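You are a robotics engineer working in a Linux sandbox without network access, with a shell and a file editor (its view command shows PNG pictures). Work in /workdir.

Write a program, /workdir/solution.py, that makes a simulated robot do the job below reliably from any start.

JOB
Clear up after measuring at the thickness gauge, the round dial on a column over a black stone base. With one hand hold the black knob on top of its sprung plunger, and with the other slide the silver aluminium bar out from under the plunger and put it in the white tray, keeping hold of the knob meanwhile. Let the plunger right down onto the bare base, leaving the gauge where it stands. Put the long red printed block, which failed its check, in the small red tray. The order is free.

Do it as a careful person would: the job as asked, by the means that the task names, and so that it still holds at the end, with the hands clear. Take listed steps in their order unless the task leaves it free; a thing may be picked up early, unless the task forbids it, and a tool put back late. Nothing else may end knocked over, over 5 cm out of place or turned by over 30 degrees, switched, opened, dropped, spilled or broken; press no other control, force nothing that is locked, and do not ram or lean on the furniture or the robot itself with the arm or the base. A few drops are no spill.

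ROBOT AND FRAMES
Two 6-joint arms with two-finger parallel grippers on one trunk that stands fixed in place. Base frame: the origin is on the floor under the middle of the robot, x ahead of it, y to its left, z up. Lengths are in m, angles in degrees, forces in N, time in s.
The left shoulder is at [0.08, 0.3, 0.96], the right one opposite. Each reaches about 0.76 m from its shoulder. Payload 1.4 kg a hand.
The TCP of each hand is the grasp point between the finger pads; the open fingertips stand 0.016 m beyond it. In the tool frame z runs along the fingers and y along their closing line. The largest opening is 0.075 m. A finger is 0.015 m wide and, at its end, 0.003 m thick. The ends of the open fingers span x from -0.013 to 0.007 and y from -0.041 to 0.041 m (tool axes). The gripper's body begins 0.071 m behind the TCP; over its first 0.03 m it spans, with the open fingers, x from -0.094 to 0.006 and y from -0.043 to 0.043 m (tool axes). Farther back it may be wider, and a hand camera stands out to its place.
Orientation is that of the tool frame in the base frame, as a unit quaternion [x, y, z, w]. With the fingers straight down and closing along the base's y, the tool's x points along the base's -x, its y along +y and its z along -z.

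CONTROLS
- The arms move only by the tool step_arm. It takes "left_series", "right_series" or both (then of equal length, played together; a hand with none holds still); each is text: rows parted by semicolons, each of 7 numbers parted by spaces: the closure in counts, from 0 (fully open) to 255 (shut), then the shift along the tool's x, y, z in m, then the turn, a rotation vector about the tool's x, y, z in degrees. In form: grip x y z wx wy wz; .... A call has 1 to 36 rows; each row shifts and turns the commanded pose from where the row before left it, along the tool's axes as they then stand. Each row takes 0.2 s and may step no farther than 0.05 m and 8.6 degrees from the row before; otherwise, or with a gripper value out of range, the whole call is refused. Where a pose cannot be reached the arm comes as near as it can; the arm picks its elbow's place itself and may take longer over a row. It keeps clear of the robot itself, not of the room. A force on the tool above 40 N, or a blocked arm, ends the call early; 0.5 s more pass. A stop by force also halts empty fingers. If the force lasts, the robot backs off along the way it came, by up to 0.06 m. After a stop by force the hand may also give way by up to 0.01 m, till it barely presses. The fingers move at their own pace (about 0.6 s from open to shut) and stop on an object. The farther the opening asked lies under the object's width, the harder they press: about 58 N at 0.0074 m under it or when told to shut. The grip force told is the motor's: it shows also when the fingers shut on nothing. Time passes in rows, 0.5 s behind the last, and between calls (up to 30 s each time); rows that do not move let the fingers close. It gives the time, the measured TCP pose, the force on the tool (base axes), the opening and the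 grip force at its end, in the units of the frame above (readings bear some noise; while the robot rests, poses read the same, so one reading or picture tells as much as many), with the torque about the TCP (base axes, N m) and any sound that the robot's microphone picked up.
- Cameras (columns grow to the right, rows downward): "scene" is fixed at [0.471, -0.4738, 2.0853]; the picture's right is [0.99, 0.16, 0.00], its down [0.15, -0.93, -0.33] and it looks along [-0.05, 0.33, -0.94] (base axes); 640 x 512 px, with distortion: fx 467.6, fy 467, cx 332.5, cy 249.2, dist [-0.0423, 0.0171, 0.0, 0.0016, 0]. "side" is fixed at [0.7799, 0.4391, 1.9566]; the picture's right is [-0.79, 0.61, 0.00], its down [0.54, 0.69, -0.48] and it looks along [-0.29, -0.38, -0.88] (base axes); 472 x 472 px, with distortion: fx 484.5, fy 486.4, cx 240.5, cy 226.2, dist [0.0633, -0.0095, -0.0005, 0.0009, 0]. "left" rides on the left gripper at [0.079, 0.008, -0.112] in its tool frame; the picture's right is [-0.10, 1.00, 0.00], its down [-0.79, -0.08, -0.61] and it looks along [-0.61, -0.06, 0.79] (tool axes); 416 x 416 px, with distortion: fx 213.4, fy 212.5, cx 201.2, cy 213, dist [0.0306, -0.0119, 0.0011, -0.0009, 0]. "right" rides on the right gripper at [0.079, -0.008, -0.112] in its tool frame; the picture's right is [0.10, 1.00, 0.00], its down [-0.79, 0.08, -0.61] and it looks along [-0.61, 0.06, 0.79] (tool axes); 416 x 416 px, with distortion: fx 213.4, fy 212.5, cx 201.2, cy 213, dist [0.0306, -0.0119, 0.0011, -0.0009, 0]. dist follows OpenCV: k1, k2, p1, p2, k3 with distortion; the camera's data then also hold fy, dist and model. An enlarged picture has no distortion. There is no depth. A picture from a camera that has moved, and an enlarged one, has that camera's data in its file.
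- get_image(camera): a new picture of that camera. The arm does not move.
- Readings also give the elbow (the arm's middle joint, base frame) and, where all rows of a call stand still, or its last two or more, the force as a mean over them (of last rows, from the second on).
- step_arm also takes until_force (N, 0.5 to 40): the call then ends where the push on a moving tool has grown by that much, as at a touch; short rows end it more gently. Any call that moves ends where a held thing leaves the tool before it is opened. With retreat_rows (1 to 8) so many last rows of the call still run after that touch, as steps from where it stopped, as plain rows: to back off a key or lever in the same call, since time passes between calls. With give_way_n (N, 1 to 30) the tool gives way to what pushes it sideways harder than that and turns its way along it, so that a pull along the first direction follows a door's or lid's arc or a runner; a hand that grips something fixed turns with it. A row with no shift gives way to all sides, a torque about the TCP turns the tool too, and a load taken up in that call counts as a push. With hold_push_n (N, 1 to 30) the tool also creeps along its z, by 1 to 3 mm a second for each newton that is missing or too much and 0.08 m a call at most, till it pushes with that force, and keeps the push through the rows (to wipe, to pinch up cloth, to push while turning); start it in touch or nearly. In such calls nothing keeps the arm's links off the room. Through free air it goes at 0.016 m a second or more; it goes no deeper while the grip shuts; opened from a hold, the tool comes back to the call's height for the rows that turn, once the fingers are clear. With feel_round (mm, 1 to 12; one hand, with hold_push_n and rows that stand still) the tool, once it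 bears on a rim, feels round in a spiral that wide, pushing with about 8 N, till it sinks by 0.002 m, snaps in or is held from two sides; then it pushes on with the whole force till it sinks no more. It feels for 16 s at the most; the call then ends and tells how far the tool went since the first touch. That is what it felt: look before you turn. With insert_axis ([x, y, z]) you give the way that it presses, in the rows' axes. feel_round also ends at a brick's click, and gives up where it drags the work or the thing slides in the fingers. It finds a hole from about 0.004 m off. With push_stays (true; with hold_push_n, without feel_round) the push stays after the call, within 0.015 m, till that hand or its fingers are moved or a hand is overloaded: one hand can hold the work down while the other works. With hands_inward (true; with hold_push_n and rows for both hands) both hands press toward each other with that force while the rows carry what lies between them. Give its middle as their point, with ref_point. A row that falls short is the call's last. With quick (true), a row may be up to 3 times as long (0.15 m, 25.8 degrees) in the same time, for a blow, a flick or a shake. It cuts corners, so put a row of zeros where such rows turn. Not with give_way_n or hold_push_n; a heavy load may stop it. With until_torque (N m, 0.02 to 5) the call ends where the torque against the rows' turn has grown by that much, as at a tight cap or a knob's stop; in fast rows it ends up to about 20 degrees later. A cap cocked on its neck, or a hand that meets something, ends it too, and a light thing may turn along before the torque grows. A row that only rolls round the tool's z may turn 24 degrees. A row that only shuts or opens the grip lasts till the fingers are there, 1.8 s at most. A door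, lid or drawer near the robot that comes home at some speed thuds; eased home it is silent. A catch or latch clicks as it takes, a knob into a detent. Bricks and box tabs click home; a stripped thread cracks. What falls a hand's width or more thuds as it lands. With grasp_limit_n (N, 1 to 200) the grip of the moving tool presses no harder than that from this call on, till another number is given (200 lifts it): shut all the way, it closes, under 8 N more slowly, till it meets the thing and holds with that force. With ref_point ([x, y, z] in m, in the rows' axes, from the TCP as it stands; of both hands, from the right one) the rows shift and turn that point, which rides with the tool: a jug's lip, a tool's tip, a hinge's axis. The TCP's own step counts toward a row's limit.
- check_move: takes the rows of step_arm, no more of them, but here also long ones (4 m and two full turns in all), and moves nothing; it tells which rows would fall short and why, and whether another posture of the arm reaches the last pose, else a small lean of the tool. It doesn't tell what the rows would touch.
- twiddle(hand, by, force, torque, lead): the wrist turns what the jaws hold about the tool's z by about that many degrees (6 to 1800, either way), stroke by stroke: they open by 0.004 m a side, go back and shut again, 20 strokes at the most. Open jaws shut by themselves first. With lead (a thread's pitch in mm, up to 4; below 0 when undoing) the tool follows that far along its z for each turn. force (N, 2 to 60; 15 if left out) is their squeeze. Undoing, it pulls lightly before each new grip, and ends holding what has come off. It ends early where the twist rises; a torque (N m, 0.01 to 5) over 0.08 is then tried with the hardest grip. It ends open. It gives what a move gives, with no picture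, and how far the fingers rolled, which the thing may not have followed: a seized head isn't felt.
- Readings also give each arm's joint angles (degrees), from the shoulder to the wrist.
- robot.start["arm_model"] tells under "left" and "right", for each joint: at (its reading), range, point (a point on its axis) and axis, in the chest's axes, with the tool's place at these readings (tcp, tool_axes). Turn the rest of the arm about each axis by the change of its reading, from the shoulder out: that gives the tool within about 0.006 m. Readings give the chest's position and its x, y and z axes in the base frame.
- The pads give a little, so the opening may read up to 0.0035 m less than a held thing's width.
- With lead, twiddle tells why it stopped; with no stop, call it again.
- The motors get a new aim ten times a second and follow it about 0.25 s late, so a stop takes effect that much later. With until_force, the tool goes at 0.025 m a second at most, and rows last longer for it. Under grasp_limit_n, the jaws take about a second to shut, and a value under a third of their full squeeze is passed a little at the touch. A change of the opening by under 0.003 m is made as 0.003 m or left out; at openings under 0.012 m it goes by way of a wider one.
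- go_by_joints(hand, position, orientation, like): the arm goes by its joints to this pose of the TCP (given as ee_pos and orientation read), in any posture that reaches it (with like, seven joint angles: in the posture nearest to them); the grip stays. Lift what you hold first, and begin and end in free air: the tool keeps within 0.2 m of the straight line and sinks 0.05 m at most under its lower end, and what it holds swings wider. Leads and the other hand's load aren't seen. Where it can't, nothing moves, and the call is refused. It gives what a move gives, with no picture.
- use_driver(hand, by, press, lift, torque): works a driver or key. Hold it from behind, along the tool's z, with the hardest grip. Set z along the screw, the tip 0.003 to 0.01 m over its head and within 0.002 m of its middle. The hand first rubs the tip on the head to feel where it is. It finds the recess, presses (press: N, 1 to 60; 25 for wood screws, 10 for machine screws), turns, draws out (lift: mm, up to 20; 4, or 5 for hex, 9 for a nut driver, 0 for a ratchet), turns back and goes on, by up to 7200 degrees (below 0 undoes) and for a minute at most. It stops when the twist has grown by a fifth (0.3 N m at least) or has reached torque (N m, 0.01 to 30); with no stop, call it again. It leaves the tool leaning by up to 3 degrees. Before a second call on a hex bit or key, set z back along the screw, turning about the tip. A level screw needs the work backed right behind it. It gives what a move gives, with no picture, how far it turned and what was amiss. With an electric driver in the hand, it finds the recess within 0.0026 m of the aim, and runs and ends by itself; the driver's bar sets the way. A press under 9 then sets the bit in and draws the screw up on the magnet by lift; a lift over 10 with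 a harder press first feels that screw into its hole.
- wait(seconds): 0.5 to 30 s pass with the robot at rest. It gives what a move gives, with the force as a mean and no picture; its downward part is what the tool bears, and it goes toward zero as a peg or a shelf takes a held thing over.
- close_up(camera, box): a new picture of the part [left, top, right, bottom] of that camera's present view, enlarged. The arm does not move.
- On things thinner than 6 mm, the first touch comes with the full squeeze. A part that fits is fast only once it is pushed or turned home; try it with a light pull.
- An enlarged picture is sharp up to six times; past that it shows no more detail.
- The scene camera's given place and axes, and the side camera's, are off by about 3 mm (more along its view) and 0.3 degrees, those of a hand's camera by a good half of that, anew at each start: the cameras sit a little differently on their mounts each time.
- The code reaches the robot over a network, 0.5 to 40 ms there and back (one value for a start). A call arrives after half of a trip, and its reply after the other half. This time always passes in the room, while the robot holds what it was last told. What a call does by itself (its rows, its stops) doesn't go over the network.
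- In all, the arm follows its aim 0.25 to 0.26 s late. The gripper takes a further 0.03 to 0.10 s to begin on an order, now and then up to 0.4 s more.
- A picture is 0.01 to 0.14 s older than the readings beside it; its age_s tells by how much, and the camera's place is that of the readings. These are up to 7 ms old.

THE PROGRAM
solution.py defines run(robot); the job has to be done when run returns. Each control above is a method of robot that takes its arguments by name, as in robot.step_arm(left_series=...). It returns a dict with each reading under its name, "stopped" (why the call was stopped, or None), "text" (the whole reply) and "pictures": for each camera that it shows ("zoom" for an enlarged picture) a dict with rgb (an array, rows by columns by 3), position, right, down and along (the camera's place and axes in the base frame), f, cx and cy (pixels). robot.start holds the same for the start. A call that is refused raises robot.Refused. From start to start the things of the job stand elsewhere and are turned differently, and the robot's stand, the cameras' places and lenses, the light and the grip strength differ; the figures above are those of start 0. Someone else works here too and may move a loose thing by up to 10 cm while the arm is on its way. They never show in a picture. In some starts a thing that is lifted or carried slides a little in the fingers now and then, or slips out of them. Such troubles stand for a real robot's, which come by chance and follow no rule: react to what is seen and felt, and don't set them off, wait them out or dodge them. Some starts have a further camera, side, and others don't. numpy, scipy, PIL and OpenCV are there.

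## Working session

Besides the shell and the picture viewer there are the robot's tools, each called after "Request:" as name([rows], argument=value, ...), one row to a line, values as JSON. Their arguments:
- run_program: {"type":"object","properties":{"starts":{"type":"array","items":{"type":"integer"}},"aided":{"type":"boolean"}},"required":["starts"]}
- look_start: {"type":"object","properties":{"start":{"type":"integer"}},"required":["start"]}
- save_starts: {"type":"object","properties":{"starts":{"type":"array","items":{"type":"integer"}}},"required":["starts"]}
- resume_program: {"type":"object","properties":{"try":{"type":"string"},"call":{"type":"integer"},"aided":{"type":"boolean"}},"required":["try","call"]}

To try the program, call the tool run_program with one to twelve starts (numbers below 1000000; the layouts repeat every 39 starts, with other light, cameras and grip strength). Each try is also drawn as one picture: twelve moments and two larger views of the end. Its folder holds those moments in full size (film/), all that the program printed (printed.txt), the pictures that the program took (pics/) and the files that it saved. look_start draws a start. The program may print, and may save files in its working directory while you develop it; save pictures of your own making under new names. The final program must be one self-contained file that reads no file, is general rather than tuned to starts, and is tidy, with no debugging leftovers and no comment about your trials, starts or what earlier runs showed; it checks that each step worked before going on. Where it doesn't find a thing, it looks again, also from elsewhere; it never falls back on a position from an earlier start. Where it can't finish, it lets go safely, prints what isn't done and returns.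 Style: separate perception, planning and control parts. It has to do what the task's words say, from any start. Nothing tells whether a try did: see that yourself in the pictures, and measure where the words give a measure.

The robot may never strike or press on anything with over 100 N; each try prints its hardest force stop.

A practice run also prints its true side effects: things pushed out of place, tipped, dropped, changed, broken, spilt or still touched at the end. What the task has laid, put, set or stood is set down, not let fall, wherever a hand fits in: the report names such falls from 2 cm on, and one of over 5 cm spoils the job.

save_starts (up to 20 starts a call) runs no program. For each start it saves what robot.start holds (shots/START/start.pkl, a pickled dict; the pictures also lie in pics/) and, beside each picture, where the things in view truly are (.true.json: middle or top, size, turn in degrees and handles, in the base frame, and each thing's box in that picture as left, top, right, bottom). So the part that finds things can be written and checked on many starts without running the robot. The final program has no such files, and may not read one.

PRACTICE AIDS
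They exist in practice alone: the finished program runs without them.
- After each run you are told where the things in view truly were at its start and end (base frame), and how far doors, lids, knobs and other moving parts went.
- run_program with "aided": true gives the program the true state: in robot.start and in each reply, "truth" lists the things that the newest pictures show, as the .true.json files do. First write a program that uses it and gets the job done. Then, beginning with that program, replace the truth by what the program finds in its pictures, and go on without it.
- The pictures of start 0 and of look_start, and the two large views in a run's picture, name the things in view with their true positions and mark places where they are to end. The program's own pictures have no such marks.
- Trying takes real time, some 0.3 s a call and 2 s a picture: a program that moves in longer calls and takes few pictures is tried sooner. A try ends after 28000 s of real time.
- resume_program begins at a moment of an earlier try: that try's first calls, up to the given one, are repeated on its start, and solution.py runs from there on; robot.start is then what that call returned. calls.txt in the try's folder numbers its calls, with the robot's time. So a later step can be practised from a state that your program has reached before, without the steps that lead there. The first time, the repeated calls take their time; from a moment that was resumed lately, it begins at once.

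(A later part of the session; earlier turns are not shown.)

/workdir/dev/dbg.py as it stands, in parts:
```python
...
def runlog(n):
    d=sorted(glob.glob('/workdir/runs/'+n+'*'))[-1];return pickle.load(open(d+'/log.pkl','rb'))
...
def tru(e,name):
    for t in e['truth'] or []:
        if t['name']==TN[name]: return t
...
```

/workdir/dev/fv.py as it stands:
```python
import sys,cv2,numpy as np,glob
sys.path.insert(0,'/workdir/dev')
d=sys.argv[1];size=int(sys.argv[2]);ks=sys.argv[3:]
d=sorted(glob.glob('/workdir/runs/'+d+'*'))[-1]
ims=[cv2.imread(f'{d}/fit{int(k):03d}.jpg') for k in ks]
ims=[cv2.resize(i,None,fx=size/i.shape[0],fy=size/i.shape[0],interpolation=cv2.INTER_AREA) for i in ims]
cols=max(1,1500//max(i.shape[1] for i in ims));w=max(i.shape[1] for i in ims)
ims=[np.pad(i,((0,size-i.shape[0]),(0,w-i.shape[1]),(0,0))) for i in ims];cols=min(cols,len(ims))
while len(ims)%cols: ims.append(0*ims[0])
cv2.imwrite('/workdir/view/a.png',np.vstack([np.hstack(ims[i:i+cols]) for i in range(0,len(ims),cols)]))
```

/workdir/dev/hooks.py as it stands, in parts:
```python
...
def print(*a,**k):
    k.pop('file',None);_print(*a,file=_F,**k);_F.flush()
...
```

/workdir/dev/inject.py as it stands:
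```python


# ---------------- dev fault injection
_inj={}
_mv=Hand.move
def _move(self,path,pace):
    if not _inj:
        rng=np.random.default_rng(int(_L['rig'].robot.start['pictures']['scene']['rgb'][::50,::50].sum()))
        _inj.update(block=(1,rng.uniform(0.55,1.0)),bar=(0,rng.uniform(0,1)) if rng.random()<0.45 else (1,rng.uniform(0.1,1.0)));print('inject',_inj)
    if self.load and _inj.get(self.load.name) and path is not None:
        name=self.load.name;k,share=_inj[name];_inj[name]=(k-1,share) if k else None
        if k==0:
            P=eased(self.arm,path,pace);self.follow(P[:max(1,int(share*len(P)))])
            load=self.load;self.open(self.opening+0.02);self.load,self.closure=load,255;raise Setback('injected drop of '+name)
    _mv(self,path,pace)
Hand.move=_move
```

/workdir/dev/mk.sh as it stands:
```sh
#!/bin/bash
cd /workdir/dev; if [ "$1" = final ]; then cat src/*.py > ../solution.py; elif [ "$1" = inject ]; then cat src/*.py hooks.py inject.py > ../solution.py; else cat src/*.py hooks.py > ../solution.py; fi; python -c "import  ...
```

```bash
cd /workdir/dev; ./mk.sh
```

```text
2631 ../solution.py
```

Request:
run_program(starts=[394,397,400,433,436,461], aided=true)

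```text
start 394: the program ran to its end; ended at 326 s after 244 calls; force stops 0; side effects: none; picture: runs/019_start394/film.png
truly, at the start (base frame, m): thickness gauge lifting knob middle [0.547, -0.32, 1.087], slid to 0.0195 (shut 0.0, open 0.04); profile offcut middle [0.552, -0.31, 0.91], turned -90.0 degrees; flake tray middle [0.699, -0.152, 0.88], turned -23.0 degrees; rough printed block middle [0.622, -0.587, 0.872], turned 72.0 degrees; red parts tray middle [0.621, -0.712, 0.873], turned 180.0 degrees; thickness gauge middle [0.58, -0.32, 0.975], turned -90.0 degrees; assembly bench swatches drawer middle [0.696, 0.33, 0.745], slid to 0.0 (shut 0.0, open 0.33); thickness gauge power switch middle [0.61, -0.32, 1.037], turned to -12.0 degrees (shut -12.0, open 12.0); flexible printed bumper middle [0.8, 0.27, 0.87]; assembly bench fittings drawer middle [0.696, -0.22, 0.745], slid to 0.0 (shut 0.0, open 0.33)
truly, at the end (base frame, m): thickness gauge lifting knob middle [0.547, -0.32, 1.067], slid to -0.0 (shut 0.0, open 0.04); profile offcut middle [0.701, -0.158, 0.874], turned -74.0 degrees; flake tray middle [0.698, -0.154, 0.88], turned -22.0 degrees; rough printed block middle [0.617, -0.714, 0.876], turned 88.0 degrees; red parts tray middle [0.617, -0.712, 0.873], turned 178.0 degrees; thickness gauge zero button middle [0.53, -0.32, 1.003], slid to -0.0 (shut 0.0, open 0.003); thickness gauge middle [0.58, -0.32, 0.975], turned -90.0 degrees; thickness gauge power switch middle [0.61, -0.32, 1.037], turned to -12.0 degrees (shut -12.0, open 12.0)
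truly, parts that move: thickness gauge lifting knob slides from 0 (shut) to 40 (open) mm: 19.5 at the start, -0 to 34 on the way, -0 at the end; assembly bench swatches drawer slides from 0 (shut) to 330 (open) mm: 0 at the start, 0 to 0 on the way, 0 at the end; thickness gauge power switch turns from -12 (shut) to 12 (open) degrees: -12 at the start, -12 to -12 on the way, -12 at the end; assembly bench fittings drawer slides from 0 (shut) to 330 (open) mm: 0 at the start, 0 to 0 on the way, 0 at the end; assembly bench prints drawer slides from 0 (shut) to 330 (open) mm: 0 at the start, 0 to 0 on the way, 0 at the end; cell tester cradle spring contact slides from 0 (shut) to 5 (open) mm: -0 at the start, -0 to -0 on the way, -0 at the end; second printed roller bearing slides from 0 (shut) to 6 (open) mm: 0 at the start, 0 to 0 on the way, 0 at the end; first printed roller bearing slides from 0 (shut) to 6 (open) mm: 0 at the start, 0 to 0 on the way, 0 at the end

start 397: the program ran to its end; ended at 500 s after 319 calls; force stops 0; side effects: none; picture: runs/019_start397/film.png
truly, at the start (base frame, m): thickness gauge lifting knob middle [0.497, -0.37, 1.087], slid to 0.0195 (shut 0.0, open 0.04); profile offcut middle [0.502, -0.36, 0.91], turned -90.0 degrees; flake tray middle [0.656, -0.219, 0.88], turned 177.0 degrees; rough printed block middle [0.665, -0.595, 0.872], turned -144.0 degrees; red parts tray middle [0.596, -0.72, 0.873], turned -164.0 degrees; assembly bench swatches drawer middle [0.646, 0.28, 0.745], slid to 0.0 (shut 0.0, open 0.33); thickness gauge middle [0.53, -0.37, 0.975], turned -90.0 degrees
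truly, at the end (base frame, m): thickness gauge lifting knob middle [0.497, -0.37, 1.067], slid to -0.0 (shut 0.0, open 0.04); profile offcut middle [0.664, -0.216, 0.874], turned -65.0 degrees; flake tray middle [0.656, -0.218, 0.88], turned 177.0 degrees; rough printed block middle [0.562, -0.697, 0.876], turned -96.0 degrees; red parts tray middle [0.563, -0.698, 0.873], turned 174.0 degrees; thickness gauge zero button middle [0.48, -0.37, 1.003], slid to -0.0 (shut 0.0, open 0.003); thickness gauge power switch middle [0.56, -0.37, 1.037], turned to -12.0 degrees (shut -12.0, open 12.0); thickness gauge middle [0.53, -0.37, 0.975], turned -90.0 degrees; assembly bench fittings drawer middle [0.646, -0.27, 0.745], slid to 0.0 (shut 0.0, open 0.33); assembly bench swatches drawer middle [0.646, 0.28, 0.745], slid to 0.0 (shut 0.0, open 0.33); printed bracket middle [0.75, -0.33, 0.877], turned -90.0 degrees; flexible printed bumper middle [0.75, 0.32, 0.87]; flexible printed bumper middle [0.75, 0.22, 0.87]
truly, parts that move: thickness gauge lifting knob slides from 0 (shut) to 40 (open) mm: 19.5 at the start, -0 to 32.7 on the way, -0 at the end; assembly bench swatches drawer slides from 0 (shut) to 330 (open) mm: 0 at the start, 0 to 0 on the way, 0 at the end; thickness gauge power switch turns from -12 (shut) to 12 (open) degrees: -12 at the start, -12 to -12 on the way, -12 at the end; assembly bench fittings drawer slides from 0 (shut) to 330 (open) mm: 0 at the start, 0 to 0 on the way, 0 at the end; assembly bench prints drawer slides from 0 (shut) to 330 (open) mm: 0 at the start, 0 to 0 on the way, 0 at the end; second printed roller bearing slides from 0 (shut) to 6 (open) mm: 0 at the start, 0 to 0 on the way, 0 at the end; thickness gauge zero button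 slides from 0 (shut) to 3 (open) mm: -0 at the start, -0 to -0 on the way, -0 at the end; first printed roller bearing slides from 0 (shut) to 6 (open) mm: 0 at the start, 0 to 0 on the way, 0 at the end
  31.1 the block is not where it was
 110.6 there is no good place for the block

start 400: the program ran to its end; ended at 69 s after 60 calls; force stops 0; side effects: none; picture: runs/019_start400/film.png
truly, at the start (base frame, m): thickness gauge lifting knob middle [0.514, -0.33, 1.087], slid to 0.0195 (shut 0.0, open 0.04); profile offcut middle [0.525, -0.327, 0.91], turned -135.0 degrees; flake tray middle [0.774, -0.243, 0.88], turned -105.0 degrees; rough printed block middle [0.342, -0.53, 0.872], turned -74.0 degrees; red parts tray middle [0.387, -0.694, 0.873], turned 164.0 degrees; thickness gauge zero button middle [0.502, -0.319, 1.003], slid to -0.0 (shut 0.0, open 0.003); thickness gauge middle [0.537, -0.354, 0.975], turned -135.0 degrees; thickness gauge power switch middle [0.558, -0.374, 1.037], turned to -12.0 degrees (shut -12.0, open 12.0); assembly bench fittings drawer middle [0.69, -0.365, 0.745], slid to 0.0 (shut 0.0, open 0.33); printed knob middle [0.587, -0.615, 0.871], turned -135.0 degrees
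truly, at the end (base frame, m): thickness gauge lifting knob middle [0.514, -0.33, 1.087], slid to 0.0195 (shut 0.0, open 0.04); profile offcut middle [0.525, -0.327, 0.91], turned -135.0 degrees; flake tray middle [0.774, -0.243, 0.88], turned -105.0 degrees; rough printed block middle [0.389, -0.697, 0.876], turned -106.0 degrees; red parts tray middle [0.391, -0.695, 0.873], turned 163.0 degrees; thickness gauge zero button middle [0.502, -0.319, 1.003], slid to -0.0 (shut 0.0, open 0.003); thickness gauge power switch middle [0.558, -0.374, 1.037], turned to -12.0 degrees (shut -12.0, open 12.0); thickness gauge middle [0.537, -0.354, 0.975], turned -135.0 degrees; printed knob middle [0.587, -0.615, 0.871], turned -135.0 degrees
truly, parts that move: thickness gauge lifting knob slides from 0 (shut) to 40 (open) mm: 19.5 at the start, 19.5 to 19.5 on the way, 19.5 at the end; thickness gauge zero button slides from 0 (shut) to 3 (open) mm: -0 at the start, -0 to -0 on the way, -0 at the end; thickness gauge power switch turns from -12 (shut) to 12 (open) degrees: -12 at the start, -12 to -12 on the way, -12 at the end; assembly bench fittings drawer slides from 0 (shut) to 330 (open) mm: 0 at the start, 0 to 0 on the way, 0 at the end; assembly bench prints drawer slides from 0 (shut) to 330 (open) mm: 0 at the start, 0 to 0 on the way, 0 at the end; tag printer print button slides from 0 (shut) to 3 (open) mm: -0 at the start, -0 to -0 on the way, -0 at the end; tag printer power switch turns from -12 (shut) to 12 (open) degrees: -12 at the start, -12 to -12 on the way, -12 at the end
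  58.9 the hands cannot reach both the knob and the bar
NOT DONE clearing the gauge the hands cannot reach both the knob and the bar

start 433: the program ran to its end; ended at 390 s after 279 calls; force stops 0; side effects: none; picture: runs/019_start433/film.png
truly, at the start (base frame, m): thickness gauge lifting knob middle [0.547, -0.32, 1.087], slid to 0.0195 (shut 0.0, open 0.04); profile offcut middle [0.552, -0.31, 0.91], turned -90.0 degrees; flake tray middle [0.699, -0.152, 0.88], turned -23.0 degrees; rough printed block middle [0.622, -0.587, 0.872], turned 72.0 degrees; red parts tray middle [0.621, -0.712, 0.873], turned 180.0 degrees; thickness gauge zero button middle [0.53, -0.32, 1.003], slid to -0.0 (shut 0.0, open 0.003); thickness gauge middle [0.58, -0.32, 0.975], turned -90.0 degrees; assembly bench swatches drawer middle [0.696, 0.33, 0.745], slid to 0.0 (shut 0.0, open 0.33); thickness gauge power switch middle [0.61, -0.32, 1.037], turned to -12.0 degrees (shut -12.0, open 12.0); flexible printed bumper middle [0.8, 0.27, 0.87]; flexible printed bumper middle [0.8, 0.37, 0.87]; assembly bench fittings drawer middle [0.696, -0.22, 0.745], slid to 0.0 (shut 0.0, open 0.33)
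truly, at the end (base frame, m): thickness gauge lifting knob middle [0.547, -0.32, 1.067], slid to -0.0 (shut 0.0, open 0.04); profile offcut middle [0.703, -0.16, 0.874], turned -76.0 degrees; flake tray middle [0.701, -0.154, 0.88], turned -23.0 degrees; rough printed block middle [0.614, -0.712, 0.876], turned 91.0 degrees; red parts tray middle [0.615, -0.712, 0.873], turned 177.0 degrees; thickness gauge zero button middle [0.53, -0.32, 1.003], slid to -0.0 (shut 0.0, open 0.003); thickness gauge middle [0.58, -0.32, 0.975], turned -90.0 degrees; thickness gauge power switch middle [0.61, -0.32, 1.037], turned to -12.0 degrees (shut -12.0, open 12.0)
truly, parts that move: thickness gauge lifting knob slides from 0 (shut) to 40 (open) mm: 19.5 at the start, -0 to 35.8 on the way, -0 at the end; thickness gauge zero button slides from 0 (shut) to 3 (open) mm: -0 at the start, -0 to -0 on the way, -0 at the end; assembly bench swatches drawer slides from 0 (shut) to 330 (open) mm: 0 at the start, 0 to 0 on the way, 0 at the end; thickness gauge power switch turns from -12 (shut) to 12 (open) degrees: -12 at the start, -12 to -12 on the way, -12 at the end; assembly bench fittings drawer slides from 0 (shut) to 330 (open) mm: 0 at the start, 0 to 0 on the way, 0 at the end; assembly bench prints drawer slides from 0 (shut) to 330 (open) mm: 0 at the start, 0 to 0 on the way, 0 at the end; cell tester cradle spring contact slides from 0 (shut) to 5 (open) mm: -0 at the start, -0 to -0 on the way, -0 at the end; second printed roller bearing slides from 0 (shut) to 6 (open) mm: 0 at the start, 0 to 0 on the way, 0 at the end
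  51.4 the block or the red tray is out of reach
  51.4 the block is out of reach
  71.6 the block or the red tray is out of reach
  71.6 the block is out of reach
  71.6 the block or the red tray is out of reach
  71.6 the block is out of reach
  71.6 the block or the red tray is out of reach
  71.6 the block is out of reach
  71.6 the block or the red tray is out of reach
  71.6 the block is out of reach
  71.6 the block or the red tray is out of reach
  71.6 the block is out of reach
  71.6 the block or the red tray is out of reach
  71.6 the block is out of reach
  71.6 the block or the red tray is out of reach
  71.6 the block is out of reach
  71.6 the block or the red tray is out of reach
  71.6 the block is out of reach
  71.6 the block or the red tray is out of reach
  71.6 the block is out of reach
NOT DONE putting the block in the red tray the block is out of reach

start 436: the program ran to its end; ended at 446 s after 332 calls; force stops 0; side effects: none; picture: runs/019_start436/film.png
truly, at the start (base frame, m): thickness gauge lifting knob middle [0.497, -0.37, 1.087], slid to 0.0195 (shut 0.0, open 0.04); profile offcut middle [0.502, -0.36, 0.91], turned -90.0 degrees; flake tray middle [0.656, -0.219, 0.88], turned 177.0 degrees; rough printed block middle [0.665, -0.595, 0.872], turned -144.0 degrees; red parts tray middle [0.596, -0.72, 0.873], turned -164.0 degrees; assembly bench swatches drawer middle [0.646, 0.28, 0.745], slid to 0.0 (shut 0.0, open 0.33); flexible printed bumper middle [0.75, 0.32, 0.87]; flexible printed bumper middle [0.75, 0.22, 0.87]; thickness gauge zero button middle [0.48, -0.37, 1.003], slid to -0.0 (shut 0.0, open 0.003); thickness gauge middle [0.53, -0.37, 0.975], turned -90.0 degrees; spool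 rewinder crank middle [0.835, 0.287, 0.934], turned to 0.0 degrees (shut 0.0, open 360.0); printed housing middle [0.79, 0.1, 0.869], turned -90.0 degrees
truly, at the end (base frame, m): thickness gauge lifting knob middle [0.497, -0.37, 1.067], slid to -0.0 (shut 0.0, open 0.04); profile offcut middle [0.657, -0.226, 0.874], turned -57.0 degrees; flake tray middle [0.655, -0.22, 0.88], turned 177.0 degrees; rough printed block middle [0.535, -0.745, 0.876], turned -75.0 degrees; red parts tray middle [0.534, -0.745, 0.873], turned -164.0 degrees; thickness gauge zero button middle [0.48, -0.37, 1.003], slid to -0.0 (shut 0.0, open 0.003); thickness gauge power switch middle [0.56, -0.37, 1.037], turned to -12.0 degrees (shut -12.0, open 12.0); thickness gauge middle [0.53, -0.37, 0.975], turned -90.0 degrees; assembly bench fittings drawer middle [0.646, -0.27, 0.745], slid to 0.0 (shut 0.0, open 0.33); assembly bench swatches drawer middle [0.646, 0.28, 0.745], slid to 0.0 (shut 0.0, open 0.33); printed bracket middle [0.75, -0.33, 0.877], turned -90.0 degrees; flexible printed bumper middle [0.75, 0.32, 0.87]; flexible printed bumper middle [0.75, 0.22, 0.87]
truly, parts that move: thickness gauge lifting knob slides from 0 (shut) to 40 (open) mm: 19.5 at the start, -0 to 30 on the way, -0 at the end; assembly bench swatches drawer slides from 0 (shut) to 330 (open) mm: 0 at the start, 0 to 0 on the way, 0 at the end; thickness gauge zero button slides from 0 (shut) to 3 (open) mm: -0 at the start, -0 to -0 on the way, -0 at the end; spool rewinder crank turns from 0 (shut) to 360 (open) degrees: 0 at the start, 0 to 0 on the way, 0 at the end; thickness gauge power switch turns from -12 (shut) to 12 (open) degrees: -12 at the start, -12 to -12 on the way, -12 at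 the end; assembly bench fittings drawer slides from 0 (shut) to 330 (open) mm: 0 at the start, 0 to 0 on the way, 0 at the end; assembly bench prints drawer slides from 0 (shut) to 330 (open) mm: 0 at the start, 0 to 0 on the way, 0 at the end; second printed roller bearing slides from 0 (shut) to 6 (open) mm: 0 at the start, 0 to 0 on the way, 0 at the end
  27.6 the block or the red tray is out of reach
  45.8 the red tray is not where it was

start 461: the program ran to its end; ended at 253 s after 188 calls; force stops 0; side effects: none; picture: runs/019_start461/film.png
truly, at the start (base frame, m): thickness gauge lifting knob middle [0.547, -0.32, 1.087], slid to 0.0195 (shut 0.0, open 0.04); profile offcut middle [0.552, -0.31, 0.91], turned -90.0 degrees; flake tray middle [0.611, -0.04, 0.88], turned 111.0 degrees; rough printed block middle [0.554, -0.512, 0.872], turned 37.0 degrees; red parts tray middle [0.647, -0.713, 0.873], turned 24.0 degrees; thickness gauge zero button middle [0.53, -0.32, 1.003], slid to -0.0 (shut 0.0, open 0.003); thickness gauge middle [0.58, -0.32, 0.975], turned -90.0 degrees; assembly bench swatches drawer middle [0.696, 0.33, 0.745], slid to 0.0 (shut 0.0, open 0.33); thickness gauge power switch middle [0.61, -0.32, 1.037], turned to -12.0 degrees (shut -12.0, open 12.0); flexible printed bumper middle [0.8, 0.27, 0.87]; flexible printed bumper middle [0.8, 0.37, 0.87]; assembly bench fittings drawer middle [0.696, -0.22, 0.745], slid to 0.0 (shut 0.0, open 0.33)
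truly, at the end (base frame, m): thickness gauge lifting knob middle [0.547, -0.32, 1.067], slid to -0.0 (shut 0.0, open 0.04); profile offcut middle [0.616, -0.04, 0.874], turned -15.0 degrees; flake tray middle [0.611, -0.04, 0.88], turned 111.0 degrees; rough printed block middle [0.618, -0.691, 0.876], turned 91.0 degrees; red parts tray middle [0.617, -0.691, 0.873], turned 1.0 degrees; thickness gauge zero button middle [0.53, -0.32, 1.003], slid to -0.0 (shut 0.0, open 0.003); thickness gauge middle [0.58, -0.32, 0.975], turned -90.0 degrees; thickness gauge power switch middle [0.61, -0.32, 1.037], turned to -12.0 degrees (shut -12.0, open 12.0); assembly bench swatches drawer middle [0.696, 0.33, 0.745], slid to 0.0 (shut 0.0, open 0.33)
truly, parts that move: thickness gauge lifting knob slides from 0 (shut) to 40 (open) mm: 19.5 at the start, -0 to 32.8 on the way, -0 at the end; thickness gauge zero button slides from 0 (shut) to 3 (open) mm: -0 at the start, -0 to -0 on the way, -0 at the end; assembly bench swatches drawer slides from 0 (shut) to 330 (open) mm: 0 at the start, 0 to 0 on the way, 0 at the end; thickness gauge power switch turns from -12 (shut) to 12 (open) degrees: -12 at the start, -12 to -12 on the way, -12 at the end; assembly bench fittings drawer slides from 0 (shut) to 330 (open) mm: 0 at the start, 0 to 0 on the way, 0 at the end; assembly bench prints drawer slides from 0 (shut) to 330 (open) mm: 0 at the start, 0 to 0 on the way, 0 at the end; cell tester cradle spring contact slides from 0 (shut) to 5 (open) mm: -0 at the start, -0 to -0 on the way, -0 at the end; second printed roller bearing slides from 0 (shut) to 6 (open) mm: 0 at the start, 0 to 0 on the way, 0 at the end
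   5.3 the block or the red tray is out of reach
```

```bash
cd /workdir; awk '$1+0>=0 && $1+0<=75' runs/019_start433/log.txt | grep -vE "settle|creep|recover" | cut -c1-150 | head -60
```

```text
   4.3 locate r gauge
   4.3 park r 
   5.2   examine#0 scene gauge 0.76 [ 0.585 -0.321  0.975] -0 [0.76 0.64 0.8 ]
   5.2   examine#1 scene red tray 0.76 [ 0.627 -0.714  0.873] -0 [0.76]
   5.2   examine#3 scene block 0.69 [ 0.627 -0.588  0.872] -18 [0.33]
   5.2   examine#4 scene white tray 0.75 [ 0.707 -0.154  0.88 ] 67 [0.75]
   5.2 put r block,red tray
   5.2 trace r block
   5.2 locate r block
   5.2   examine#6 scene block 0.70 [ 0.627 -0.588  0.872] -18 [0.34]
   5.2   examine#8 side block 0.79 [ 0.623 -0.587  0.872] -18 [0.33]
   5.2 pick r block,red tray
   5.2 locate r red tray
   5.2   examine#9 scene red tray 0.75 [ 0.627 -0.714  0.873] -0 [0.75]
   5.2   examine#10 side red tray 0.79 [ 0.622 -0.712  0.873] -0 [0.79]
   5.2    plan choose_grasp w40 o66 hp[ 0. 30.] x0
  17.5    open r [] 75.0 0.0
  17.5 view r block
  20.7   mount right 0.85 [ 0.4 -2.  -0.1]
  20.7   look#12 r block 1 [0.8] [164] corr [-6.2 -3.8 17.6] [ 0.4 -4.6 -0.3] own [ 0.1 -0.1  0.2]
  20.7   examine#13 scene red tray 0.74 [ 0.627 -0.714  0.873] -0 [0.74]
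  20.7   examine#14 side red tray 0.77 [ 0.622 -0.712  0.873] -0 [0.77]
  20.7    plan choose_grasp w40 o66 hp[ 0. 30.] x0
  20.7 reach_down r block
  23.3    open r ['66.0'] 66.0 0.1
  25.3   look#15 r block 1 [0.82] [218] corr [ 0.2 -1.8 -1.6] [-0.   0.2 -0.4] own [-0.2  0.2  0.2]
  25.3 align r block
  26.5   look#16 r block 1 [0.85] [246] corr [ 0.2 -0.3 -0.2] [-0.   0.1 -0.1] own [-0.1  0.1  0. ]
  26.5 descend r 
  30.5 take r block
  32.6    grip r (40,) 39.2 35.7
  32.6 depart r 
  34.6 lay r red tray
  34.6 carry_over r red tray
  37.6    load 0.92/52 [-0.   0.1  0.5] 0.4
  37.6   look#17 r red tray 1 [0.82] [205] corr [ 2.   1.6 -3.3] [ 0.2 -0.4  0.2] own [-0.3 -0.2  0.3]
  37.6 align r red tray
  40.7    load 0.94/68 [-0.2 -0.2 -0.2] 0.2
  40.7   look#18 r red tray 1 [0.74] [166] corr [ 0.3 -0.1  0.4] [ 0.   0.  -0.1] own [-0.   0.   0.1]
  40.7 descend r 
  46.8 let_go r 
  48.6    open r ['43.0'] 43.2 0.1
  48.6 rise_from r red tray
  50.5 depart r 
  51.4   look#19 r red tray 1 [0.78] [166] corr [ 1.7  0.1 -0.3] [ 0.1 -0.1  0.2] own [-1.7  0.6 -0.5]
  51.4   round#20 0.021 True 0.83/122 [ 0.624 -0.713  0.883] tilt 10
  51.4 trace r block
  51.4 pick r block,red tray
  51.4 SETBACK the block or the red tray is out of reach
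  51.4 stand_down r 
  51.4 SETBACK the block is out of reach
  71.6 put r block,red tray
  71.6 trace r block
  71.6 pick r block,red tray
  71.6 SETBACK the block or the red tray is out of reach
  71.6 stand_down r 
  71.6 SETBACK the block is out of reach
  71.6 put r block,red tray
  71.6 trace r block
  71.6 pick r block,red tray
```

```bash
cd /workdir; for s in 394 397 433 436 461; do echo == $s; awk '/slide_bar_out/{f=1} f' runs/019_start$s/log.txt | grep -E "grip|load|take_end|plan|creep" | head -16 | cut -c1-140; done
```

```text
== 394
 188.3 take_end l 
 195.8    creep l 7 len 43 off [1.5 1.9 2.  2.  1.4 0.5 0.2] F [-8.3, 11.0, 1.1]
 198.4    grip l (40,) 19.4 36.1
 198.4    load 0.17/12 0.46/30 [0. 0. 0.] 0.0
 208.8    creep l 7 len 42 off [0.9 0.6 0.9 1.3 1.2 1.4 1.4] F [5.5, -5.9, -1.4]
 210.0    plan end_grasp w20 o40 hp[180.  30.] x48 c2.7
 216.3    creep l 5 len 4 off [0.5 5.8 2.9 2.9 0.6] F [-9.0, 11.1, -1.6]
 218.7 take_end l 
 220.8    grip l (40,) 19.4 35.9
 220.8    load 0.75/14 0.61/33 [-0.   0.   0.3] 0.2
 228.8    creep l 6 len 35 off [0.7 1.2 1.3 2.4 2.9 3.1] F [4.9, -5.9, 0.3]
 235.2    load 0.74/33 0.66/36 [ 0.1 -0.   0.1] 0.2
 238.5    creep l 2 len 12 off [1.1 0.7] F [-0.5, -0.8, 0.1]
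 238.5    load 0.66/31 0.67/42 [ 0.1 -0.   0.3] 0.1
 240.4    creep l 1 len 9 off [0.4] F [1.5, -1.2, 1.3]
 241.4    creep l 1 len 8 off [0.7] F [1.8, -0.8, -0.2]
== 397
 345.2 take_end l 
 351.8    creep l 7 len 39 off [4.1 0.5 0.2 1.6 1.4 2.2 2. ] F [-4.1, 7.5, 0.9]
 354.4    grip l (40,) 19.5 34.8
 354.4    load 0.26/13 0.00/0 [0. 0. 0.] 0.0
 362.9    creep l 7 len 42 off [0.9 0.3 0.9 1.2 1.3 1.7 2. ] F [5.6, -6.9, -0.5]
 364.0    plan end_grasp w20 o40 hp[180.  28.] x48 c2.8
 369.1    creep l 4 len 7 off [3.9 3.9 2.5 1.4] F [3.3, -4.3, 1.3]
 375.9 take_end l 
 378.4    grip l (40,) 19.2 35.1
 378.4    load 0.74/26 0.77/22 [ 0.   0.  -0.1] 0.1
 385.4    creep l 6 len 38 off [0.5 1.5 1.2 2.3 2.2 2.9] F [4.8, -6.7, -1.2]
 391.6    load 0.77/55 0.79/55 [-0.1 -0.  -1.1] 0.7
 399.0    load 0.79/57 [ 0.3 -0.   0. ] 0.1
 400.5    creep l 1 len 5 off [0.2] F [-4.2, 2.3, -0.4]
 401.4    creep l 1 len 6 off [0.8] F [-4.4, 2.4, -0.4]
 402.4    creep l 1 len 7 off [1.3] F [2.4, -1.1, 2.2]
== 433
 244.8 take_end l 
 253.3    creep l 8 len 44 off [0.3 0.6 0.1 0.2 0.5 0.7 6.  0.9] F [0.4, 0.3, 1.1]
 255.8    grip l (40,) 19.4 35.3
 255.8    load 0.22/13 0.00/0 [0. 0. 0.] 0.0
 263.0    creep l 7 len 39 off [0.5 0.4 1.2 1.6 1.8 1.5 1.8] F [5.5, -5.6, -0.2]
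 264.2    plan end_grasp w20 o40 hp[180.  26.] x48 c3.0
 268.8    creep l 4 len 6 off [2.4 6.6 3.3 3.2] F [-6.2, 7.9, -0.2]
 278.3 take_end l 
 280.6    grip l (40,) 19.4 35.4
 280.6    load 0.55/37 0.74/19 [0.2 0.1 0.8] 0.5
 287.1    creep l 6 len 39 off [0.4 0.3 1.2 1.8 2.1 2.6] F [5.5, -7.3, -0.5]
 293.0    load 0.57/41 0.60/41 [ 0.1 -0.1 -0.2] 0.2
 297.6    creep l 3 len 15 off [0.7 1.2 0.7] F [-2.4, 1.2, -2.1]
 298.5    load 0.49/52 0.60/45 [0.1 0.  0.1] 0.0
 300.7    creep l 1 len 7 off [0.3] F [3.6, -2.2, 1.9]
 302.6    creep l 2 len 6 off [0.7 0.8] F [1.5, -0.5, 1.0]
== 436
 295.2 take_end l 
 302.6    creep l 8 len 39 off [1.  3.8 3.2 3.1 1.9 3.7 3.1 1.3] F [7.6, -9.3, -1.0]
 305.3    grip l (40,) 19.2 35.0
 305.3    load 0.18/12 0.00/0 [0. 0. 0.] 0.0
 313.3    creep l 7 len 40 off [0.5 0.5 0.3 0.8 1.1 1.6 1.2] F [4.7, -5.1, -1.3]
 314.4    plan end_grasp w20 o40 hp[180.  26.] x48 c3.1
 319.4    creep l 4 len 4 off [0.6 2.4 1.6 3. ] F [-6.1, 11.7, -1.2]
 330.0 take_end l 
 332.5    grip l (40,) 19.2 35.1
 332.5    load 0.74/28 0.78/27 [0.  0.  0.5] 0.2
 340.1    creep l 7 len 40 off [0.3 0.7 0.8 1.1 1.1 1.6 2.3] F [4.7, -6.6, -0.5]
 346.5    load 0.56/55 0.60/54 [ 0.1  0.1 -0.3] 0.8
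 349.9    creep l 2 len 10 off [2.2 0.9] F [-8.2, 6.5, -0.7]
 350.9    load 0.62/61 0.72/47 [-0.  -0.  -0.2] 0.1
 354.0    load 0.65/60 0.66/60 [ 0.2 -0.1  0.1] 0.1
 356.2    creep l 1 len 5 off [1.2] F [-4.0, 2.8, -1.0]
== 461
 154.8 take_end l 
 161.5    creep l 7 len 41 off [2.7 1.9 0.7 1.5 1.3 1.1 1. ] F [0.3, 2.3, -0.1]
 164.0    grip l (40,) 19.5 33.0
 164.0    load 0.18/10 0.57/10 [0. 0. 0.] 0.0
 171.7    creep l 7 len 42 off [0.9 0.8 0.6 1.1 0.8 1.  1. ] F [4.5, -5.7, -0.7]
 172.8    plan end_grasp w20 o40 hp[180.  32.] x48 c2.3
 179.0    creep l 5 len 10 off [1.1 1.4 1.6 1.4 1.3] F [4.7, -4.7, 1.3]
 185.4 take_end l 
 187.7    grip l (40,) 19.2 36.8
 187.7    load 0.77/20 0.79/21 [-0.   0.1  0. ] 0.0
 193.9    creep l 5 len 33 off [0.6 1.5 1.8 2.2 2.6] F [4.9, -7.4, -0.1]
 200.3    load 0.74/32 0.75/33 [0.  0.2 0.1] 0.1
 204.7    creep l 3 len 18 off [2.2 1.9 1.4] F [-6.3, 5.6, -2.5]
 204.7    load 0.84/33 [-0.2 -0.   0.1] 0.1
 206.1    creep l 1 len 6 off [0.2] F [-0.7, 0.1, 1.5]
 207.0    creep l 1 len 7 off [0.4] F [2.9, -2.2, 2.1]
```

```bash
cd /workdir/dev; export OMP_NUM_THREADS=1 OPENBLAS_NUM_THREADS=1; awk '$1+0>=40 && $1+0<=52' ../runs/019_start433/log.txt | cut -c1-150; cat > q16.py <<'EOF'
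from dbg import *
L=runlog('019_start433')
for k,e in enumerate(L['fits']):
    if 16<=k<=30:
        b,t=tru(e,'block'),tru(e,'red tray')
        print(k,e['t'],e['cam'],b and (b['centre'],b['yaw'],b.get('tilt'),b['foot_top_z']),t and (t['centre'],t['yaw']))
EOF
python q16.py; python fv.py 019_start433 420 17 18 19 20
```

```text
  40.7    settle r 1 [-0.3 -0.3 -2.8] -> [-0.1 -0.7 -0.6] 0.7
  40.7    load 0.94/68 [-0.2 -0.2 -0.2] 0.2
  40.7   look#18 r red tray 1 [0.74] [166] corr [ 0.3 -0.1  0.4] [ 0.   0.  -0.1] own [-0.   0.   0.1]
  40.7 descend r 
  41.9    creep r 1 len 5 off [0.5] F [-7.4, 8.0, 0.8]
  42.9    creep r 1 len 6 off [1.3] F [-5.8, 5.4, -0.3]
  45.0    settle r 1 [ 1.4 -0.9  8.8] -> [-0.5  0.1  3.7] 1.2
  45.0    creep r 2 len 6 off [4.  2.6] F [2.5, -3.2, -1.2]
  45.9    creep r 1 len 4 off [1.9] F [2.0, -1.5, -2.7]
  46.8    creep r 1 len 5 off [1.2] F [7.1, -6.5, -1.4]
  46.8 let_go r 
  48.6    open r ['43.0'] 43.2 0.1
  48.6 rise_from r red tray
  50.5    creep r 2 len 12 off [0.4 2.1] F [-2.1, 3.0, -2.4]
  50.5 depart r 
  51.4   look#19 r red tray 1 [0.78] [166] corr [ 1.7  0.1 -0.3] [ 0.1 -0.1  0.2] own [-1.7  0.6 -0.5]
  51.4   round#20 0.021 True 0.83/122 [ 0.624 -0.713  0.883] tilt 10
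  51.4 trace r block
  51.4 pick r block,red tray
  51.4 SETBACK the block or the red tray is out of reach
  51.4 stand_down r 
  51.4 SETBACK the block is out of reach
  51.4 recover l 
  51.4 recover r 
16 26.5 right ([0.622, -0.587, 0.872], 72.0, 0, [0.86, 0.885]) ([0.621, -0.712, 0.873], 180.0)
17 37.6 right ([0.627, -0.709, 0.922], 86.0, 12, [0.902, 0.942]) ([0.621, -0.712, 0.873], 180.0)
18 40.7 right ([0.623, -0.712, 0.915], 87.0, 12, [0.895, 0.935]) ([0.621, -0.712, 0.873], 180.0)
19 51.4 right ([0.614, -0.712, 0.876], 91.0, 0, [0.864, 0.889]) ([0.615, -0.712, 0.873], 177.0)
20 51.4 right ([0.614, -0.712, 0.876], 91.0, 0, [0.864, 0.889]) ([0.615, -0.712, 0.873], 177.0)
21 71.6 scene ([0.614, -0.712, 0.876], 91.0, 0, [0.864, 0.889]) ([0.615, -0.712, 0.873], 177.0)
22 71.6 side ([0.614, -0.712, 0.876], 91.0, 0, [0.864, 0.889]) ([0.615, -0.712, 0.873], 177.0)
23 71.6 scene ([0.614, -0.712, 0.876], 91.0, 0, [0.864, 0.889]) ([0.615, -0.712, 0.873], 177.0)
24 71.6 side ([0.614, -0.712, 0.876], 91.0, 0, [0.864, 0.889]) ([0.615, -0.712, 0.873], 177.0)
25 136.7 right ([0.614, -0.712, 0.876], 91.0, 0, [0.864, 0.889]) ([0.615, -0.712, 0.873], 177.0)
26 141.8 right ([0.614, -0.712, 0.876], 91.0, 0, [0.864, 0.889]) ([0.615, -0.712, 0.873], 177.0)
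27 143.1 right ([0.614, -0.712, 0.876], 91.0, 0, [0.864, 0.889]) ([0.615, -0.712, 0.873], 177.0)
28 144.4 right ([0.614, -0.712, 0.876], 91.0, 0, [0.864, 0.889]) ([0.615, -0.712, 0.873], 177.0)
29 174.1 right ([0.614, -0.712, 0.876], 91.0, 0, [0.864, 0.889]) ([0.615, -0.712, 0.873], 177.0)
30 182.8 right ([0.614, -0.712, 0.876], 91.0, 0, [0.864, 0.889]) ([0.615, -0.712, 0.873], 177.0)
```

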